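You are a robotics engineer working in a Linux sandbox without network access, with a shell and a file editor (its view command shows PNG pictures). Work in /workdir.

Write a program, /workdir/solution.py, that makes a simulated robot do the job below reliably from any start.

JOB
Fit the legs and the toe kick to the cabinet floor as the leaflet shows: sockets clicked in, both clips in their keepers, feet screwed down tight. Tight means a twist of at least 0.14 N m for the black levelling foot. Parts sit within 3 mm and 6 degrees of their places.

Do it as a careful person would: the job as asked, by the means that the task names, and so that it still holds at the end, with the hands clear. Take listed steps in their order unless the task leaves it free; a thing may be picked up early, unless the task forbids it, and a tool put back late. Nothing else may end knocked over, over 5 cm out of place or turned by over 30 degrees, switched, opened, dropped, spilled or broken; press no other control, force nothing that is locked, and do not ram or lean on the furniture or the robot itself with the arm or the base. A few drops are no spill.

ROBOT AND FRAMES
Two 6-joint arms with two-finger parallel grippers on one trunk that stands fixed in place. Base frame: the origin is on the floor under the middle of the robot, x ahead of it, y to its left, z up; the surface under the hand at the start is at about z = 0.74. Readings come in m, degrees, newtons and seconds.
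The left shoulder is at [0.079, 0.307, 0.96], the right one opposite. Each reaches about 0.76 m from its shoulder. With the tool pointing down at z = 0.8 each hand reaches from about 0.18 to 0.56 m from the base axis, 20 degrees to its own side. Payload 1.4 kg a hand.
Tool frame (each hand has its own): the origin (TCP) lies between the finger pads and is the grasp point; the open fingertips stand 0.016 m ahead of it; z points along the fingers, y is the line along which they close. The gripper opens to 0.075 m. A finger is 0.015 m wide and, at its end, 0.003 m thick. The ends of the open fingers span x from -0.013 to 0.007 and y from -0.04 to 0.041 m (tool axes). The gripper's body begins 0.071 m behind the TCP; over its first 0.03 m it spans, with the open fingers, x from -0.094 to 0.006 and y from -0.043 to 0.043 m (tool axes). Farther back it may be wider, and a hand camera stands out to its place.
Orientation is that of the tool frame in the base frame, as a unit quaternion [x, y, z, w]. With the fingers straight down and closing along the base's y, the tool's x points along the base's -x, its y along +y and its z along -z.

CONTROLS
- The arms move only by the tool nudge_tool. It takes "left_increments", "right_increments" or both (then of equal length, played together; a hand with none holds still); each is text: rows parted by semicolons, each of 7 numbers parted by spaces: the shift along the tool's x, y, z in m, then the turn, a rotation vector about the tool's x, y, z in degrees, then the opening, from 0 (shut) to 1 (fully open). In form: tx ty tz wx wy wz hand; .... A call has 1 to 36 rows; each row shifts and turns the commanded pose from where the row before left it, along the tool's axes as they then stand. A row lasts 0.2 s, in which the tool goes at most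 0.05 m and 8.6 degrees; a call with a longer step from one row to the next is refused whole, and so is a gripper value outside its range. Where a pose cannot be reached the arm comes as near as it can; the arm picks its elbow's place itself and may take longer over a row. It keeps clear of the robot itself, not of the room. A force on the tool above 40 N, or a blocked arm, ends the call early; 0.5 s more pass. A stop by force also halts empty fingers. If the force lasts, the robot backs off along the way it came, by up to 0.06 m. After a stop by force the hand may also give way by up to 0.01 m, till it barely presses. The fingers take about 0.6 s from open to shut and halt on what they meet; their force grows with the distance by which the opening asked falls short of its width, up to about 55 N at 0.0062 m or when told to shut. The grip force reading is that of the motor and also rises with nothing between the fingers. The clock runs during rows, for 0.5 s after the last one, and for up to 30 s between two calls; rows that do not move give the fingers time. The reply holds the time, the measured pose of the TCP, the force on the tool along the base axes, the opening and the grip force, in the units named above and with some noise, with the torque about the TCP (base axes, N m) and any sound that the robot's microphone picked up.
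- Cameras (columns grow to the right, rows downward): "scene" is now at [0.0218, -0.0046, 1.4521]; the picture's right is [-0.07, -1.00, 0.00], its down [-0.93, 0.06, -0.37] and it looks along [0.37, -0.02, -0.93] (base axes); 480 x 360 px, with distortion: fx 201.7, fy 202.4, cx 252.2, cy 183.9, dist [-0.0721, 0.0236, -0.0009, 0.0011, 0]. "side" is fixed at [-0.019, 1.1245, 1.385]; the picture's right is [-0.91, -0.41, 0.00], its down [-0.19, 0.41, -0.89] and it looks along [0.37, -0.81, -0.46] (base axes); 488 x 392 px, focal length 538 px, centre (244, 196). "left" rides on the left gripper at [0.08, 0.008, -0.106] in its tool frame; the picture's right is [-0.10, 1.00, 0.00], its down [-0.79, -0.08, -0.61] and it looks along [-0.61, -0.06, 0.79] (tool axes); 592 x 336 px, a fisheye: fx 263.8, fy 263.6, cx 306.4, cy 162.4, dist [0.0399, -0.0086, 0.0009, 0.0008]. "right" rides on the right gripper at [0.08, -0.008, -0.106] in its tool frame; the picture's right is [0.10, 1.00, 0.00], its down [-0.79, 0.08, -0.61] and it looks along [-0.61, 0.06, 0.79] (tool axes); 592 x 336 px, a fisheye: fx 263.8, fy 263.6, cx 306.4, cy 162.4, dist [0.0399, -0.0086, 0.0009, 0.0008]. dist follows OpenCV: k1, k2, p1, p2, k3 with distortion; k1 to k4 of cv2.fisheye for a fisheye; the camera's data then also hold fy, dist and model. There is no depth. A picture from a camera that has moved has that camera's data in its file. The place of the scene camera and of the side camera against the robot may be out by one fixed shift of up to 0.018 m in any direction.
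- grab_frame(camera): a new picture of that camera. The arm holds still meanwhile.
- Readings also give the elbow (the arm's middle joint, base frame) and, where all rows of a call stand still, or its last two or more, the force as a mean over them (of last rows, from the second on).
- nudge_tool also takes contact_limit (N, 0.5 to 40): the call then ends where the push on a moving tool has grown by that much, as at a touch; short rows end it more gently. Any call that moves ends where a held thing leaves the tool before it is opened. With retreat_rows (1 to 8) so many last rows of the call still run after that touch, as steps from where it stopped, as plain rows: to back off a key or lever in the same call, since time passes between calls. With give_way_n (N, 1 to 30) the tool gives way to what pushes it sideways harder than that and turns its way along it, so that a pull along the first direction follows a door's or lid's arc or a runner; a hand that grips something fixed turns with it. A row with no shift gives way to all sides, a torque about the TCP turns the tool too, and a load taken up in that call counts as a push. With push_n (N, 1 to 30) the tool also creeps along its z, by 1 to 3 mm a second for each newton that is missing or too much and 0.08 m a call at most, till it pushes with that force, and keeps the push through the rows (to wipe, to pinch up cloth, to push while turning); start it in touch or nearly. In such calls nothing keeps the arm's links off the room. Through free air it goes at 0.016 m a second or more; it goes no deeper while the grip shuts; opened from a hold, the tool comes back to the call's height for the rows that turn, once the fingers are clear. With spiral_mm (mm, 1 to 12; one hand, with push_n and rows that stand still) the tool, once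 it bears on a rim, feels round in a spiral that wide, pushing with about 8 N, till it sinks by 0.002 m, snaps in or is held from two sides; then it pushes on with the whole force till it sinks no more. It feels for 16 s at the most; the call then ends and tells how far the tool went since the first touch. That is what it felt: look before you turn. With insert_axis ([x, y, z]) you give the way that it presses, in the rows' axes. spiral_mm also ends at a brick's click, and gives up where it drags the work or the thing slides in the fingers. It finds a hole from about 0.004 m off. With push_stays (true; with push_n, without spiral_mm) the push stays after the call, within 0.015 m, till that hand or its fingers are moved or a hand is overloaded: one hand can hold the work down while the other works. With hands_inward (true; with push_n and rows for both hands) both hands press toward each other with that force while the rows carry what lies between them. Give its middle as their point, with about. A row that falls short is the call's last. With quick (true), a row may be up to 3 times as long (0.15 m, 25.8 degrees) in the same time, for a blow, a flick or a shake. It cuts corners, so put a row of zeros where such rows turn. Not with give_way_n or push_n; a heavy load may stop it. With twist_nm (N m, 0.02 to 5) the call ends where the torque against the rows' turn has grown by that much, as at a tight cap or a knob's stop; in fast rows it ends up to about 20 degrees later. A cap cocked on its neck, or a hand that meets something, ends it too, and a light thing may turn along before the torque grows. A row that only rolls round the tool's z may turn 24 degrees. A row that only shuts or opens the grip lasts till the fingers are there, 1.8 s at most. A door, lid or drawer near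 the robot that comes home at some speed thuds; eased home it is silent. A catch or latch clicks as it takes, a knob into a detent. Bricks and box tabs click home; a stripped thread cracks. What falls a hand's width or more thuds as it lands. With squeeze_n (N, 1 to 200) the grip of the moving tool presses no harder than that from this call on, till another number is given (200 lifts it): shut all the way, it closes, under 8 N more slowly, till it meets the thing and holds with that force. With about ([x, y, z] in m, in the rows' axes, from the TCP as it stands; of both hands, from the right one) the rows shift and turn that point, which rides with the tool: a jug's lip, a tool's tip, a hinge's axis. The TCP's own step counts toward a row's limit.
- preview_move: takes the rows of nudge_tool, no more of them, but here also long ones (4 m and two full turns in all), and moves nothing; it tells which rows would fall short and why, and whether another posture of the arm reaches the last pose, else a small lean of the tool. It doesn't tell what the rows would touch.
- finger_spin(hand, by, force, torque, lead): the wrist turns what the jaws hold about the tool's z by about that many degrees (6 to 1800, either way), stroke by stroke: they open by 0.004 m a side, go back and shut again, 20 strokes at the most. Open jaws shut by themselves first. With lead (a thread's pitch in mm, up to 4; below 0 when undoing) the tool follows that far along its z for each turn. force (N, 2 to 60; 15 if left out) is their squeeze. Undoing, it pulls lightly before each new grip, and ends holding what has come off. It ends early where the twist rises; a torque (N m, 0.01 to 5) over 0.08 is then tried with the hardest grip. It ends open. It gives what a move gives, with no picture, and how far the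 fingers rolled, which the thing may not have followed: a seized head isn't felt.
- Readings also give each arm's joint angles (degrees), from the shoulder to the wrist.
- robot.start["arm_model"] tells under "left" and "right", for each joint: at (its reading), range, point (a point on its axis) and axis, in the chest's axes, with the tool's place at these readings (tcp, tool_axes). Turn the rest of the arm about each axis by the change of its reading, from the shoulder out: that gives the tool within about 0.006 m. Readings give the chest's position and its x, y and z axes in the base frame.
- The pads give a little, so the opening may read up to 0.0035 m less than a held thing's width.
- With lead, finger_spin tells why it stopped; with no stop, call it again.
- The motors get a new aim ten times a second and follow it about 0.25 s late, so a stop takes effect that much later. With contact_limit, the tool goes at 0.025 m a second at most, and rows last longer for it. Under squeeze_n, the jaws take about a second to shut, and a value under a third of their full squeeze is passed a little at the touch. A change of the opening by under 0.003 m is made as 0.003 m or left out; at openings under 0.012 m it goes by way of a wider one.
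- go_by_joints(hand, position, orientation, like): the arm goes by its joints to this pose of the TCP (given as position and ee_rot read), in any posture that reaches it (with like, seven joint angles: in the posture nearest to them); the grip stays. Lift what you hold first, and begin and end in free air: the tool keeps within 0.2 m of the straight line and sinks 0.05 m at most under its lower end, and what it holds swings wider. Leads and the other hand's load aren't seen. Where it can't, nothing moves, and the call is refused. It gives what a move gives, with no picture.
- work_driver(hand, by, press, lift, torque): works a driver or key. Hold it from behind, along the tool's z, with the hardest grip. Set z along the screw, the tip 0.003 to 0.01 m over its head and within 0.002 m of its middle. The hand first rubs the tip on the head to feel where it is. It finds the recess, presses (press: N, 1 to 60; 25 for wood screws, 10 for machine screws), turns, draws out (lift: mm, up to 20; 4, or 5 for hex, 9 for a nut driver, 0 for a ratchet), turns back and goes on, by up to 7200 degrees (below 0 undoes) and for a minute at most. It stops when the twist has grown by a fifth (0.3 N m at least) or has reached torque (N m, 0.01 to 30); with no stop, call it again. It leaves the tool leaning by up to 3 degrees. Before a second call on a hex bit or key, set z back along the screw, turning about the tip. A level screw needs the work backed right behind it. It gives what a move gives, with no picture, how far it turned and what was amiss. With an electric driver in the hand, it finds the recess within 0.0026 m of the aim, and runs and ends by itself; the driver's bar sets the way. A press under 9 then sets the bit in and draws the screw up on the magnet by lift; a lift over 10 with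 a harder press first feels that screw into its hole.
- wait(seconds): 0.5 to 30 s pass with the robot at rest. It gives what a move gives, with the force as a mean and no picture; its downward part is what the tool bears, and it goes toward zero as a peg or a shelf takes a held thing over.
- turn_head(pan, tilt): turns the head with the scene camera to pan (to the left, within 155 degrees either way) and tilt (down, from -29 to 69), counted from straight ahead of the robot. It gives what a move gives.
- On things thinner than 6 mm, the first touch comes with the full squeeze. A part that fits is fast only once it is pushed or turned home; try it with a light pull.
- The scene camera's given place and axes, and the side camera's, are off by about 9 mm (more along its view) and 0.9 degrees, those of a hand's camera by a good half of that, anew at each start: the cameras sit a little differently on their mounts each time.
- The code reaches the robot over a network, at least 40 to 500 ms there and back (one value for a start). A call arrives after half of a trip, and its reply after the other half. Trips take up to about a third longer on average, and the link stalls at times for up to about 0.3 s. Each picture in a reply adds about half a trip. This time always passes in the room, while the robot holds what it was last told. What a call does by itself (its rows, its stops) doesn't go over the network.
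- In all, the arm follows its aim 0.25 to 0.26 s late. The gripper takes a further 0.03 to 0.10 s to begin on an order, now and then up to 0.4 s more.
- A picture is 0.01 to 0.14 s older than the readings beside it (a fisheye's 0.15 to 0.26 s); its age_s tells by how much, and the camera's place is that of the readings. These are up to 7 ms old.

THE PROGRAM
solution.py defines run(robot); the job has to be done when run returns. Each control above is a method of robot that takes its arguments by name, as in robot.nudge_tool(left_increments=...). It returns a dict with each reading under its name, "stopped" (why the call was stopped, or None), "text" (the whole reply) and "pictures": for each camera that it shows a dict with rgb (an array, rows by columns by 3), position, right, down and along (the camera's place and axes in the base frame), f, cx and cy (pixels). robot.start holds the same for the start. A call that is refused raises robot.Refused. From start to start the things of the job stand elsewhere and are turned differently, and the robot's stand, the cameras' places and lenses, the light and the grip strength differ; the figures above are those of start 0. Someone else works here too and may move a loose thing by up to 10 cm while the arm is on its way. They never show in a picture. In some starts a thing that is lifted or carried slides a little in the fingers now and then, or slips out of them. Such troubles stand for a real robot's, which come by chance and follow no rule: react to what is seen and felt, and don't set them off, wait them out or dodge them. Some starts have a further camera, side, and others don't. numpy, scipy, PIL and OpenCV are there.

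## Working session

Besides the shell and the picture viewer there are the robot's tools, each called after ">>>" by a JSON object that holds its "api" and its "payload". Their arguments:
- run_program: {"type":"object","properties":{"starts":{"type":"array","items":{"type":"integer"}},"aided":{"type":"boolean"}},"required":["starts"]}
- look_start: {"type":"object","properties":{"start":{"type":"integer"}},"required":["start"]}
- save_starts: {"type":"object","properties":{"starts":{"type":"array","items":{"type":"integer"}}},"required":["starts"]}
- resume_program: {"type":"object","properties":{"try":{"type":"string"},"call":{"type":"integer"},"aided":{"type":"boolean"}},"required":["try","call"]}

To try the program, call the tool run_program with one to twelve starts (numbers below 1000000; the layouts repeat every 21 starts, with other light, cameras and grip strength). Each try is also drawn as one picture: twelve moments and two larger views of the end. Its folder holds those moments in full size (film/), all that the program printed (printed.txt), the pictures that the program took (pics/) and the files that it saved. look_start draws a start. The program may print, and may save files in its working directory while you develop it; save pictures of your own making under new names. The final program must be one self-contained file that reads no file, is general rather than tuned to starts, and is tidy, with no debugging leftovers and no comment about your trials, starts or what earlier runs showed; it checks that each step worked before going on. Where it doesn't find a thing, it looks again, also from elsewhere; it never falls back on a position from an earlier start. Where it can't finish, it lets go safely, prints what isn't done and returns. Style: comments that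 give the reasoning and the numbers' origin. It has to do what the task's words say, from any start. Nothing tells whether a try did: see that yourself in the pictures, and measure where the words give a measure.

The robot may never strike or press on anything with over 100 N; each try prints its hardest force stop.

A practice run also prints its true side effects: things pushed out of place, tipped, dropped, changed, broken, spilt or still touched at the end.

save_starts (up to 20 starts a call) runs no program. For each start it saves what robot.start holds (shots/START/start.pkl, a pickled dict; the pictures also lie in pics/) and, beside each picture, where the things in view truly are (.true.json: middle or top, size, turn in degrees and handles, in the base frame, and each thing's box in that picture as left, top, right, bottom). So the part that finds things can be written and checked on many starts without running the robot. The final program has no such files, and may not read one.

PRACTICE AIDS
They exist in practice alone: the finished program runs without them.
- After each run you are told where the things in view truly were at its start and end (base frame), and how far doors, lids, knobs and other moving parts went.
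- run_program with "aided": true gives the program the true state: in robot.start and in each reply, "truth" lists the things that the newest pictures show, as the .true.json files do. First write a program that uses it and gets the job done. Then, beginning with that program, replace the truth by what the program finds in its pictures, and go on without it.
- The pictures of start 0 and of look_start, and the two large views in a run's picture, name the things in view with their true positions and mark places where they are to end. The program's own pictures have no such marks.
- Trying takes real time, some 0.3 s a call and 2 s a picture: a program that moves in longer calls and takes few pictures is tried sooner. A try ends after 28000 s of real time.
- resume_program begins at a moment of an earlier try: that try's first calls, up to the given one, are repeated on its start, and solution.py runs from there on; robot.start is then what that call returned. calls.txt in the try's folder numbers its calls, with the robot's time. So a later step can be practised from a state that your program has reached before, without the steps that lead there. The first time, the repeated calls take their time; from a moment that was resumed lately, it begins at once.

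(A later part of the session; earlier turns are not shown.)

```bash
cd /workdir; sed -n 1,330p src/p9_job.py
```

```text
# ---------------------------------------------------------------------------------- handling

class Handler(Planner):
    """Taking, carrying and putting down."""

    def approach(self, plan):
        """Hover, look and plan anew, until a picture from right above bears the plan out.
        If something hides the part from there, a picture from the side has to do."""
        above, proofs = None, []
        for loyalty in (1, 2, 3, 5, 8, 8, 8, 8):
            move = plan()
            self.intent, thing = (move, loyalty), move.thing
            distance, angle = gap(move.arm.pose, move.hover)
            count = len(self.loose(thing.kind))
            if above is None or distance > 0.02 or angle > 20:
                move.arm.travel(move.hover, FULL_OPENING)
                above = self.picture(move.arm.name)
                self.see_panel(above)
                self.review(above, thing)
            elif thing.seen_in in (above.number, *proofs):
                self.intent = None
                return move
            else:
                above = None
                for view in self.views(thing.middle, 0.12, thing, count=1):
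                    self.review(view, thing)
                    proofs.append(view.number)
            if len(self.loose(thing.kind)) < count and thing.kind in self.missing():
                self.last_loss = thing.middle
                raise Trouble(f"a {thing.kind.name} is no longer where it was")
        raise Trouble(f"no good view of a {thing.kind.name}")

    def close_on(self, move):
        """Go down from the hover and shut the fingers. By how much the tool missed its pose."""
        arm, thing = move.arm, move.thing
        obstacles = Obstacles(self.heights([thing]))
        # As wide as the things around allow; the robot judges its way by the present opening.
        openings = np.minimum(move.width + GAPE * np.array([2.5, 2, 1.5, 1]), FULL_OPENING)
        opening = max(openings, key=lambda w: min(3, arm.clearance(move.pick[None], w, obstacles)[0]))
        arm.send([], opening, rest=2)
        # The tool rests up to a centimetre off its aim, so it settles before the tips pass the top.
        arm.settle(move.raised(move.top + 0.006), within=0.002, degrees=2, tries=3)
        # Fingers that stop too wide have caught a socket's plate or a holder, and try higher up.
        for height in (0, 0.003):
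            arm.settle(move.raised(height), within=0.0015, degrees=1.5, tries=4)
            missed = untwist(inverse(move.pick) @ arm.pose)
            arm.send([], 0, rest=2, squeeze_n=200)
            excess = arm.width - move.width + 0.0015
            if abs(excess) < 0.005:
                return missed
            if excess < 0 or height:
                raise Trouble(f"the fingers closed to {arm.width:.3f} m on the {thing.kind.name}")
            arm.send([], opening, rest=3)

    def grasp(self, move, lift=HOVER):
        arm, thing, missed = move.arm, move.thing, self.close_on(move)
        # The pads centre the part and square it up, but leave it free to turn about their line.
        thing.holder, thing.X = arm, inverse(move.pick @ twist(missed * [1, 0, 1, 0, 1, 0])) @ thing.pose
        arm.load_width, arm.load_as_taken = move.width, thing.X
        thing.cov = spread_in(spread((1.5, 0.7, 1.5), (1.5, 2, 3)), shift(-PAD) @ thing.X)
        if thing.kind is BOARDS:
            # From within its own plane the camera cannot tell the board's height and slope.
            thing.cov = spread_in(spread((0.5, 0.7, 0.5), (0.7, 0.2, 2)), shift(-PAD) @ thing.X)
        arm.follow([shift(h * lift * UP) @ arm.pose for h in (0.2, 0.5, 1)], rest=0)

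    def watch(self, thing):
        """Measure panel and held part in one picture; the part may have slid in the fingers."""
        view = self.picture(thing.holder.name)
        panel_seen = self.see_panel(view)
        slacks = [spread(0.2, 0.15), spread((0.2, 1, 0.2), (3, 0.2, 3))] if thing.kind is BOARDS else \
            [spread((0.5, 0.3, 0.5), (0.5, 1, 0.5)), spread((4, 1, 4), (3, 12, 3))]
        if not self.see(view, thing, *(spread_in(slack, shift(-PAD) @ thing.X) for slack in slacks)):
            raise Trouble(f"the {thing.kind.name} is not in the fingers as it should be")
        return panel_seen

    def holding_at(self, thing, target):
        """The tool's pose, near its present one, that brings its load to a target."""
        tools = target @ thing.kind.alike @ inverse(thing.X)
        return min(tools, key=lambda M: gap(M, thing.holder.pose)[1])

    def let_go(self, thing, holder):
        arm = thing.holder
        arm.send([], arm.load_width + GAPE, rest=3)
        thing.hand_to(holder)
        thing.cov = thing.cov + spread(1.5, 1.5)
        self.withdraw(arm)

    def withdraw(self, arm):
        """Straight up, or as far up as the arm reaches."""
        arm.send([arm.as_read(shift(h * UP) @ arm.pose) for h in (0.01, 0.025, HOVER)], rest=2)

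    def lower(self, thing, most):
        """Go down in small steps until the thing is felt to stand."""
        arm, borne = thing.holder, []
        for _ in range(int(most / 0.002)):
            arm.send([shift(-0.002 * UP) @ arm.aim], rest=2)
            borne.append(arm.force[2])
            # The first step only turns the joints' friction round.
            if borne[-1] > min(borne[1:], default=np.inf) + (7 if thing.kind is BOARDS else 4):
                return

    def set_down(self, move):
        arm, thing, height = move.arm, move.thing, 0.008
        arm.travel(shift(0.025 * UP) @ move.place)
        try:
            self.watch(thing)
        except Trouble:
            # How it hangs is not known then, so the feeling for the table starts higher up.
            height = 0.025
        arm.settle(shift(height * UP) @ self.holding_at(thing, move.target), thing.tip, 0.003, 2, tries=2)
        self.lower(thing, height + 0.014)
        self.let_go(thing, None)

    def draw_nearer(self, drag):
        arm, thing = drag.arm, drag.thing
        if drag.width:
            self.close_on(drag)
            arm.anchor(arm.pose)
        else:
            arm.send([], 0, rest=2)
            arm.settle(drag.raised(drag.top + 0.006), FINGERTIP, 0.0015, 2, tries=4)
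            arm.anchor(drag.raised(drag.top + 0.006))
        way = [0 * UP, *(drag.lift * UP + share * drag.way for share in np.linspace(0, 1, 12)), drag.way]
        # A hook bears down a little, or it would ride up over the ring's wall.
        arm.work(FINGERTIP, [(shift(step) @ drag.pick, -2 * UP * (not drag.width)) for step in way], rest=2)
        arm.send([], drag.width + GAPE * (drag.width > 0), rest=3)
        self.withdraw(arm)
        # It may have tipped or stayed behind, so it is found anew.
        self.things.remove(thing)
        self.last_loss = thing.middle + drag.way
        for view in self.views(self.last_loss, 0.12, count=1):
            self.review(view)

    def put_aside(self, thing):
        """A closer look may replace a thing by a new entry, so it is known by kind and place."""
        def plan():
            if not self.loose(thing.kind):
                raise Trouble(f"the {thing.kind.name} is not there")
            return self.plan_aside(min(self.loose(thing.kind), key=lambda t: norm(t.middle - thing.middle)))

        self.carry_out(self.approach(plan))

    def carry_out(self, move):
        if isinstance(move, Drag):
            return self.draw_nearer(move)
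        self.grasp(move)
        if move.final:
            move.arm.travel(shift((move.thing.kind.stroke + 0.025) * UP) @ move.place)
        else:
            self.set_down(move)

    def bring(self, kind, seat):
        """Take a part and carry it over its seat, if need be putting it down on the way."""
        for _ in range(7):
            other = next((thing for thing in self.loose()
                          if thing.kind is not kind and self.lies_on(thing, kind, self.panel @ seat)), None)
            if other:
                self.put_aside(other)
                continue
            self.search(lambda: [kind] * (not self.loose(kind)))
            move = self.approach(lambda: self.plan(kind, self.panel @ seat))
            self.carry_out(move)
            if move.final:
                return move.thing
        raise Trouble(f"the {kind.name} cannot be brought to its seat")

    def endangered(self, thing):
        """Whether a part is out of reach, or will be once others are fitted, and can be fetched now."""
        if thing.kind not in (LEGS, CLIPS, FEET) or self.access(thing, self.heights_when_fitted(thing)).costs.min() \
                < min(self.access(thing).costs.min() + 3, 99):
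            return False
        try:
            return bool(self.plan_aside(thing))
        except Trouble:
            return False

    def gather(self):
        for _ in range(6):
            thing = next(filter(self.endangered, self.loose()), None)
            if thing is None:
                return
            self.put_aside(thing)

    # -- moving the panel

    def draw_panel(self, way):
        """Clear the way, then pull with a hand on each near socket, so that it does not turn."""
        self.panel_track = shift(np.outer((0, 1), way)) @ self.panel
        room = np.zeros(MAP_SHAPE, np.float32)
        for pose in self.panel_track:
            stamp(room, PANEL_ROOM, pose)
        for _ in self.things[:]:
            thing = next((t for t in self.loose() if room[cells(carry(t.pose, t.kind.points))].any()), None)
            if thing:
                self.put_aside(thing)
        self.panel_track = ()
        sockets = sorted((t for t in self.things if t.kind is SOCKETS and t.done), key=lambda t: t.middle[0])
        for arm in self.arms.values():
            arm.park()
        for arm in self.arms.values():
            socket = max(sockets[:2], key=lambda t: arm.side * t.middle[1])
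            access = Access([arm], SOCKETS, socket.pose, Obstacles(self.heights([socket])))
            move = self.cheapest([Move([arm], socket, access, access, access.costs + SOCKETS.costs)], [],
                                 "no hand can pull the panel")
            arm.follow(arm.route(move.hover, FULL_OPENING), FULL_OPENING, rest=2)
            self.see_panel(self.picture(arm.name))
            self.close_on(move)
            arm.anchor(arm.pose)
        holds = {arm: arm.pose for arm in self.arms.values()}
        # It slides at about 10 N; the hands take turns, 6 mm at a time.
        for share in np.linspace(0, 1, 2 + int(norm(way) / 0.006)):
            for arm, hold in holds.items():
                arm.work(PAD, [(shift(share * way) @ hold, 5 * unit(way))], rest=0)
        moved = np.mean([carry(arm.pose, PAD) - carry(hold, PAD) for arm, hold in holds.items()], 0)
        for arm, hold in holds.items():
            arm.work(PAD, [(shift(moved) @ hold, 0 * UP)])
        for arm in holds:
            arm.send([], FULL_OPENING, rest=3)
            self.withdraw(arm)
        self.panel_moved(moved)

    def push_panel(self, way):
        """Push it away with the flat of the shut fingers, on the middle of its near edge."""
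        across = self.panel[:3, 1] * np.sign(self.panel[0, 1])
        edge = self.panel[:3, 3] - 0.124 * unit(way) / (unit(way) @ across) - 0.012 * UP
        poses = hand_pose(edge, np.degrees(np.arctan2(across[1], across[0])) + [90, -90], 0) @ shift(-2 * PAD)
        arm, pose = max(itertools.product(self.arms.values(), poses), key=lambda choice: joint_room(
            choice[0].joints_at(shift(np.outer((0, 1), way)) @ choice[1])).min())
        back = shift(-0.015 * unit(way))
        arm.travel(shift(HOVER * UP) @ back @ pose, FULL_OPENING)
        self.see_panel(self.picture(arm.name))
        arm.send([], 0, rest=2, squeeze_n=200)
        arm.settle(back @ pose, within=0.002, degrees=2, tries=3)
        arm.anchor(back @ pose)
        arm.work(PAD, [(pose, force * unit(way)) for force in (0, 3, 6)]
                 + [(shift(s * way) @ pose, 9 * unit(way)) for s in np.linspace(0, 1, 2 + int(norm(way) / 0.004))])
        moved = carry(arm.pose, 2 * PAD) - carry(pose, 2 * PAD)
        arm.work(PAD, [(shift(moved) @ M @ pose, 0 * UP) for M in (LEVEL, back)])
        self.withdraw(arm)
        self.panel_moved(moved)

    def panel_moved(self, moved):
        self.calibration.panel = shift(moved * [1, 1, 0]) @ self.calibration.panel
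        self.calibration.loosen_panel(6, 2)
        self.inspect_panel()


# ----------------------------------------------------------------------------------- fitting

# Of the foot's thread, from its fall per turn.
PITCH = 0.0025
# N m as read. The joints' friction may make up half of it, which leaves well over 0.14.
TIGHT = 0.45
# The opening in which the fingers pass round the foot's disc.
ROUND_THE_FOOT = 0.064


class Sweep:
    """The longest clockwise turn about a seat's axis that an arm can make with a grasp."""

    STEP = 7.5

    def __init__(self, arm, seat, grasp, obstacles):
        self.arm, self.seat, self.grasp = arm, seat, grasp
        self.tip = inverse(grasp)[:3, 3]
        headings = -np.arange(0, 720, self.STEP)
        tools = self.pose(headings, 0)
        free = np.minimum(*(joint_room(arm.joints_at(self.pose(headings, h))) for h in (0, 0.04))) > 4
        free[free] = arm.clearance(tools[free], ROUND_THE_FOOT, obstacles) >= 2
        runs = [list(run) for ok, run in itertools.groupby(range(len(free)), free.__getitem__) if ok]
        self.headings = headings[max(runs, key=len, default=[0])]
        # Strokes for the thread's 3.6 turns, and a leaning tool is less exact.
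        self.cost = 1300 / (np.ptp(self.headings) + 1) + ((180 - tilt(grasp)) / 25) ** 2 + 2 * arm.parked

    def pose(self, heading, height):
        return shift(height * UP) @ self.arm.scene.panel @ self.seat @ rot(2, heading) @ self.grasp

    def way(self, start, end):
        return np.linspace(start, end, 2 + int(abs(end - start) / self.STEP))

    def reached(self):
        """The heading at which the tool is now."""
        middle = self.headings.mean()
        return middle + np.degrees(untwist(self.arm.pose @ inverse(self.pose(middle, 0)))[5])


class Fitter(Handler):
    """The leaflet's steps. A seat is a pose in the panel's frame."""

    def line_up(self, thing, target, height, within, degrees=1.0):
        """Bring a held part to a height over a target in the panel's frame."""
        arm = thing.holder
        if not self.watch(thing):
            raise Trouble("the panel is not where it was")
        goal = self.holding_at(thing, self.panel @ target)
        slid = norm(carry(thing.X, thing.kind.shape.middle) - carry(arm.load_as_taken, thing.kind.shape.middle))
        if joint_room(arm.joints_at(goal)) < -1.5 or slid > 0.012 or tilt(inverse(arm.load_as_taken) @ thing.X) > 15:
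            raise Trouble(f"as the {thing.kind.name} sits in the fingers, it cannot be fitted")
        arm.settle(shift(height * UP) @ goal, thing.tip, within, degrees, tries=5)
        arm.anchor(shift(height * UP) @ goal)
        return goal

    def enter(self, thing, seat, stirs, depth=0.009):
        """Get a part's tip into the mouth of its seat, and to some depth."""
        arm, stroke = thing.holder, thing.kind.stroke
        self.line_up(thing, seat, stroke + 0.007, 0.002)
        # A camera measures worst along its view, so later tries go a little short and long.
        sight = unit(carry(inverse(self.panel @ seat) @ arm.pose, CAMERA_PLACE) * [1, 1, 0])
        for offset, stir in zip(mm(0, 0, 1.5, -1.5, -1.5, 1.5), itertools.cycle(stirs)):
            goal = self.line_up(thing, seat @ shift(offset * sight), stroke + 0.0025, 0.0008)

            def at(depth):
                return shift((stroke - depth) * UP) @ goal

            # The tip rests on the rim and is pushed sideways all round, under a load that eases
            # and grows again: at some moment it slides, and drops in. Stir is that push in N.
            k = np.arange(28 * (stir > 0))
            down, side = np.interp(k, (0, 17, 27), (7, 2, 7)), np.interp(k, (0, 6, 21, 27), (0.4, 1, 0.9, 0.3)) * stir
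            circling = [(at(0), (s * np.cos(a), s * np.sin(a), -f)) for a, s, f in zip(np.radians(60) * k, side, down)]
            arm.work(thing.tip, [(at(0), 0 * UP), (at(0.0015), 0 * UP)] + circling
                     + [(at(depth * share), -3 * UP) for share in (1 / 3, 2 / 3, 1)])
            # Under a push the links bend, unseen by the motors, by a millimetre for each 4 N.
            if max(arm.force[2] - 3, 0) / 4000 - arm.off(at(depth), thing.tip)[2] < min(0.0045, depth / 2):
                return goal
            arm.work(thing.tip, [(at(-h), 0 * UP) for h in (0, 0.003, 0.006)])
        raise Trouble(f"the {thing.kind.name} does not find its seat")

    def push_home(self, thing, goal, force):
```

```bash
cd /workdir; sed -n 331,660p src/p9_job.py
```

```text
        """Press ever harder until a snap is heard or the force is reached, then ease off."""
        arm, depth = thing.holder, thing.kind.stroke - 0.009
        moves = [(shift(h * UP) @ goal, -3 * UP) for h in np.linspace(depth, 0, 2 + int(depth / 0.006))]
        reached = 3
        for asked in range(min(force, 18), 55, 6):
            reply = arm.work(thing.tip, moves + [(goal, -f * UP) for f in np.arange(reached, asked + 1, 3)])
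            moves, reached = [], asked
            if self.snapped or reply["short"] or arm.force[2] > force:
                break
        arm.work(thing.tip, [(goal, -f * UP) for f in np.linspace(reached, 2, 5)])

    def fit_socket(self, seat):
        socket = self.bring(SOCKETS, seat)
        self.snapped = False
        self.push_home(socket, self.enter(socket, seat, (0, 3.5)), 33)
        if not self.snapped:
            raise Trouble("the socket does not click in")
        self.let_go(socket, self.calibration)

    def fit_leg(self, seat):
        leg = self.bring(LEGS, seat)
        self.snapped = False
        self.push_home(leg, self.enter(leg, seat, (0,)), 9)
        self.let_go(leg, self.calibration)

    def fit_board(self, seat):
        """Nothing guides the board, so it is put down by sight, measured, and set again until
        its keepers stand under the tongues' places; these have 1.5 mm of play."""
        aim = seat
        for _ in range(8):
            board = self.in_seat(BOARDS, seat)
            again = board is None and self.place_board(aim)
            board = self.in_seat(BOARDS, seat)
            self.measure_board(board)
            errors = carry(board.X, KEEPERS) - carry(seat, KEEPERS)
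            # Along the board a clip can make up for more by turning, and a fitted one proves it right.
            limits = [[0.0027] * 2 if self.in_seat(CLIPS, X) else [0.0017, 0.0012] for X in self.seats(CLIPS)]
            if (np.abs(errors[:, :2]) < limits).all():
                return
            if again and norm(errors).max() < 0.005:
                # About half of an error comes back each time.
                aim = aim @ twist(untwist(inverse(seat) @ board.X) * [-0.5, -0.5, 0, 0, 0, -0.5])
            board.hand_to(None)
        raise Trouble("the toe kick does not come to stand in its place")

    def place_board(self, seat):
        """True if the board was near its place already, and so has only been shifted."""
        near = any(gap(t.pose, self.panel @ seat)[0] < 0.02 and gap(t.pose, self.panel @ seat)[1] < 6
                   for t in self.loose(BOARDS))
        if near:
            # Lifted only a little, it may even have a clip in a keeper.
            move = self.approach(lambda: self.plan(BOARDS, self.panel @ seat))
            self.grasp(move, 0.008)
        board = move.thing if near else self.bring(BOARDS, seat)
        for clip in self.things:
            clip.done &= clip.kind is not CLIPS
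        self.line_up(board, seat, 0.005 if near else 0.008, 0.002)
        self.line_up(board, seat, 0.005, 0.0005, 0.2)
        self.lower(board, 0.02)
        self.let_go(board, self.calibration)
        return near

    def fit_clip(self, seat):
        """Slide the ring down its leg; if the tongue lands on the keeper's rim, turn a little."""
        board, clip = self.in_seat(BOARDS, self.seats(BOARDS)[0]), self.bring(CLIPS, seat)
        x, y, _ = min(carry(inverse(seat) @ board.X, KEEPERS), key=norm)
        arm, goal = clip.holder, self.enter(clip, seat @ rot(2, np.clip(np.degrees(x / -y), -2, 2)), (2.5,))
        # Only a board that has stayed in its place has the tongue in its keeper.
        board.done = False
        arm.work(clip.tip, [(shift(h * UP) @ goal, -UP) for h in (0.045, 0.035, 0.025, 0.017)], rest=0)
        for turn in (0, 2, -2, 4, -4):
            turned = goal @ clip.X @ rot(2, turn) @ inverse(clip.X)
            arm.work(clip.tip, [(shift(h * UP) @ turned, -f * UP)
                                for h, f in ((0.015, 0), (0.011, 1), (0.008, 1), (0.005, 1), (0.002, 2), (0, 3))], rest=2)
            if -arm.off(goal, clip.tip)[2] < 0.004:
                return self.let_go(clip, self.calibration)
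            arm.work(clip.tip, [(shift(h * UP) @ turned, 0 * UP) for h in (0.01, 0.016)])
        raise Trouble("the clip's tongue does not go into its keeper")

    def fit_foot(self, seat):
        """Stand the stud in the leg, where it sinks 5 mm before it meets the thread."""
        foot = self.bring(FEET, seat)
        self.enter(foot, seat, (2.5,), 0.005)
        foot.holder.send([shift(0.001 * UP) @ foot.holder.aim])
        self.let_go(foot, self.calibration)
        foot.X = seat @ shift((FEET.stroke - 0.005) * UP)

    # -- screwing

    def screw_down(self, foot, seat):
        """Turn the foot down stroke by stroke, with the arm and grasp that sweep farthest."""
        obstacles = Obstacles(self.heights([foot]))
        sweep = min((Sweep(arm, seat, grasp, obstacles) for arm in self.arms.values()
                     for grasp in FEET.grasps[tilt(FEET.grasps) > 125]), key=lambda sweep: sweep.cost)
        arm, first, height = sweep.arm, sweep.headings[0], (foot.X - seat)[2, 3]
        if len(sweep.headings) < 3:
            raise Trouble("no hand can turn the foot")
        arm.travel(sweep.pose(first, 0.04), FULL_OPENING)
        view = self.picture(arm.name)
        if not self.measure(foot, view) or norm((foot.X - seat)[:2, 3]) > 0.006:
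            self.check(foot, seat @ shift(height * UP), 0.006, 12)
        arm.settle(sweep.pose(first, height + 0.018), sweep.tip, 0.002, 2, tries=2)
        unseen = 360
        for _ in range(int(2400 / np.ptp(sweep.headings))):
            arm.settle(sweep.pose(first, height), sweep.tip, tries=3)
            if unseen > 180:
                # A look now and then tells whether the thread draws the foot down as it should.
                height, unseen = self.foot_height(foot, sweep, height), 0
                arm.settle(sweep.pose(first, height), sweep.tip, tries=2)
            arm.anchor(sweep.pose(first, height))
            tight, now, height = self.stroke(sweep, height)
            if tight:
                height = self.foot_height(foot, sweep, height)
                self.withdraw(arm)
                if height > 0.0025:
                    raise Trouble("the foot jams before it is down")
                return
            arm.work(sweep.tip, [(sweep.pose(p, height), 0 * UP) for p in sweep.way(now, first)])
            unseen += first - now
        raise Trouble("the foot does not come tight")

    def foot_height(self, foot, sweep, expected):
        """How far the foot stands above its seat, seen from between the open fingers."""
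        foot.X, foot.cov = sweep.seat @ shift(expected * UP), spread((1.5, 1.5, 0.5), (0.5, 0.5, 0))
        self.measure(foot, self.picture(sweep.arm.name))
        return max(0, (foot.X - sweep.seat)[2, 3])

    def stroke(self, sweep, height):
        """Grip, turn and open. Whether the foot came tight, and the heading and height reached."""
        arm, first, now = sweep.arm, sweep.headings[0], sweep.headings[0]

        def sunk(heading):
            return max(0, height - (first - heading) / 360 * PITCH)

        def turn(headings, push, **options):
            return arm.work(sweep.tip, [(sweep.pose(p, sunk(p)), -push * UP) for p in headings], **options)

        def tighten():
            """Against the thread's end each further degree adds about 0.1 N m."""
            for more in np.arange(1.5, 14, 1.5):
                turn([now - more], 1, rest=2, squeeze_n=28)
                if arm.torque[2] > TIGHT and arm.send([], rest=3) and arm.torque[2] > TIGHT:
                    return True
            return False

        # The thread ends abruptly. The pads, squeezing 14 N, slip at about 0.5 N m and so spare
        # it; the stop on twist, which friction can also set off, keeps the slipping short.
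        arm.send([], 0, rest=2, squeeze_n=14)
        tight = False
        for limit in (0.07, 0.14, 0.25):
            if abs(arm.width - FEET.widths[0]) > 0.005:
                break
            stopped = turn(sweep.way(now, sweep.headings[-1]), 2, twist_nm=limit)["short"]
            now = sweep.reached()
            tight = (stopped or arm.torque[2] > 0.2) and tighten()
            now = sweep.reached()
            if tight or not stopped:
                break
            arm.send([], rest=1, squeeze_n=14)
        # The fingers open while they still twist, so that nothing turns the foot back.
        arm.send([], ROUND_THE_FOOT, rest=3)
        return tight, now, sunk(now)

    # -- checking

    def in_seat(self, kind, seat):
        return next((thing for thing in self.things if thing.kind is kind and thing.holder is self.calibration
                     and norm((thing.X - seat)[:2, 3]) < 0.04), None)

    def measure(self, thing, view):
        """Measure a fitted part against the panel."""
        return self.see_panel(view) and self.see(view, thing, spread(1, 1), spread(4, 6), least=0.45)

    def check(self, thing, seat, within, degrees):
        """See that a part is in its place; if it is not, it counts as loose again."""
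        def pictures():
            # The hand that has just let go sees it from above, unless the board is in the way.
            for arm in self.arms.values():
                if norm(arm.pose[:3, 3] - thing.middle) < 0.1 and thing.kind is not CLIPS:
                    yield self.picture(arm.name)
            yield from self.views(thing.middle, 0.09, thing)

        seen = 0
        for view in pictures():
            if self.measure(thing, view):
                X = min(inverse(seat) @ thing.X @ thing.kind.alike, key=lambda X: gap(X, LEVEL)[1])
                angle = tilt(X) if thing.kind in (LEGS, FEET) else gap(X, LEVEL)[1]
                # Seen from above, a height is only half as sure as a place.
                off = (carry(X, thing.kind.shape.middle) - thing.kind.shape.middle) * [1, 1, 0.6]
                if norm(off) < within and angle < degrees:
                    return
                seen += 1
        thing.hand_to(None)
        if not seen:
            self.things.remove(thing)
        raise Trouble(f"the {thing.kind.name} is not in its place")

    def measure_board(self, board):
        """Look at both ends of the board."""
        for end in mm((-130, -80, 30), (130, -80, 30)):
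            if not any(self.see_standing(view, board) for view in self.views(carry(self.panel, end), 0.1, count=2)):
                self.things.remove(board)
                raise Trouble("the toe kick is not where it was put")


# --------------------------------------------------------------------------------------- job

class Job(Fitter):
    def open_steps(self):
        """The seats whose part is not yet fitted and checked, in the leaflet's order. Far seats
        come first, as the hand has to lean over the near ones to reach them."""
        return [(kind, seat) for kind in LEAFLET_ORDER
                for seat in sorted(self.seats(kind), key=lambda X: -(self.panel @ X)[0, 3])
                if not getattr(self.in_seat(kind, seat), "done", False)]

    def prepare(self):
        self.inspect()
        self.search(self.missing)
        self.gather()

    def make_reachable(self):
        """Fingers can only hold the toe kick upright, and so they reach less far than for the rest."""
        for _ in range(3):
            way = self.panel_way()
            if way is None:
                return
            self.draw_panel(way)

    def restore_panel(self):
        """Put the panel back; it stops 15 mm short, as the leaflet may stand right behind."""
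        for _ in range(3):
            way = (self.panel_start - self.panel)[:3, 3] * [1, 1, 0]
            if way[0] < 0.03:
                return
            self.push_panel(way - 0.015 * unit(way))
        raise Trouble("the panel does not go back to its place")

    def step(self, kind, seat):
        # The panel lies loose and creeps a little under each push.
        self.calibration.loosen_panel(0.5, 0.1)
        if kind is LEGS and not any(thing.kind is LEGS and thing.done for thing in self.things):
            self.make_reachable()
        if kind is BOARDS or self.in_seat(kind, seat) is None:
            {SOCKETS: self.fit_socket, LEGS: self.fit_leg, BOARDS: self.fit_board,
             CLIPS: self.fit_clip, FEET: self.fit_foot}[kind](seat)
        thing = self.in_seat(kind, seat)
        if kind is FEET:
            self.screw_down(thing, seat)
        elif kind is not BOARDS:
            # The job allows 3 mm and 6 degrees. A socket that has clicked can be nowhere else.
            self.check(thing, seat, *((0.005, 8) if kind is SOCKETS else (0.0027, 5.5)))
        if kind not in (BOARDS, CLIPS):
            thing.X = seat
        thing.done = True

    def recover(self):
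        """Open empty hands before they move, and take stock before a held part is put down."""
        for arm in self.arms.values():
            if arm.load is None and not arm.opening:
                arm.send([], max(arm.width + GAPE, 0.04), rest=3)
        self.look_round()
        for arm in self.arms.values():
            if arm.load:
                self.set_down(self.plan_aside(arm.load))

    def attempt(self, action, *arguments):
        """Whether an action goes through. Whatever stops it, the hands must stay in control."""
        try:
            action(*arguments)
            return True
        except Exception as trouble:
            self.note(trouble)
            return False

    def note(self, trouble):
        print(f"Setback: {trouble}.")
        self.intent = None
        for arm in self.arms.values():
            if not arm.parked:
                arm.mishaps.append(arm.pose)

    def work(self):
        """Go on with the first open step; after a mishap take stock and try again."""
        self.panel_start = self.panel
        setbacks, fewest, in_order = 0, np.inf, self.attempt(self.prepare)
        while self.open_steps() and setbacks < 10:
            setbacks += 1
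            if len(self.open_steps()) < fewest:
                setbacks, fewest = 0, len(self.open_steps())
                for arm in self.arms.values():
                    arm.mishaps.clear()
            in_order = (in_order or self.attempt(self.recover)) and self.attempt(self.step, *self.open_steps()[0])
        if not self.open_steps() and not any(self.attempt(self.restore_panel) for _ in range(2)):
            print("Not done: the panel lies nearer to the robot than it did.")

    def clear_away(self, arm):
        """What is still held is stood on whatever lies under it, never dropped."""
        if arm.load:
            self.lower(arm.load, 0.3)
            self.let_go(arm.load, None)
        elif not arm.parked:
            arm.send([], max(arm.width, arm.opening, 0.064), rest=3)
            arm.send([shift(0.03 * UP) @ arm.read_pose])
        arm.park()

    def finish(self):
        if any(arm.load for arm in self.arms.values()):
            self.attempt(self.recover)
        for arm in self.arms.values():
            if not any(self.attempt(self.clear_away, arm) for _ in range(3)):
                print(f"Not done: the {arm.name} hand is not back at the robot's side.")
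        for kind, seat in self.open_steps():
            print(f"Not done: the {kind.name} at {np.round(seat[:2, 3], 3)} m from the panel's middle.")


def run(robot):
    job = Job(robot)
    # What the head does not make out straight ahead, it may when turned.
    if not any(job.attempt(job.begin, pan) for pan in (0, 15, -15)):
        print("Not done: anything, as the table could not be made out.")
        return
    job.work()
    job.finish()
```

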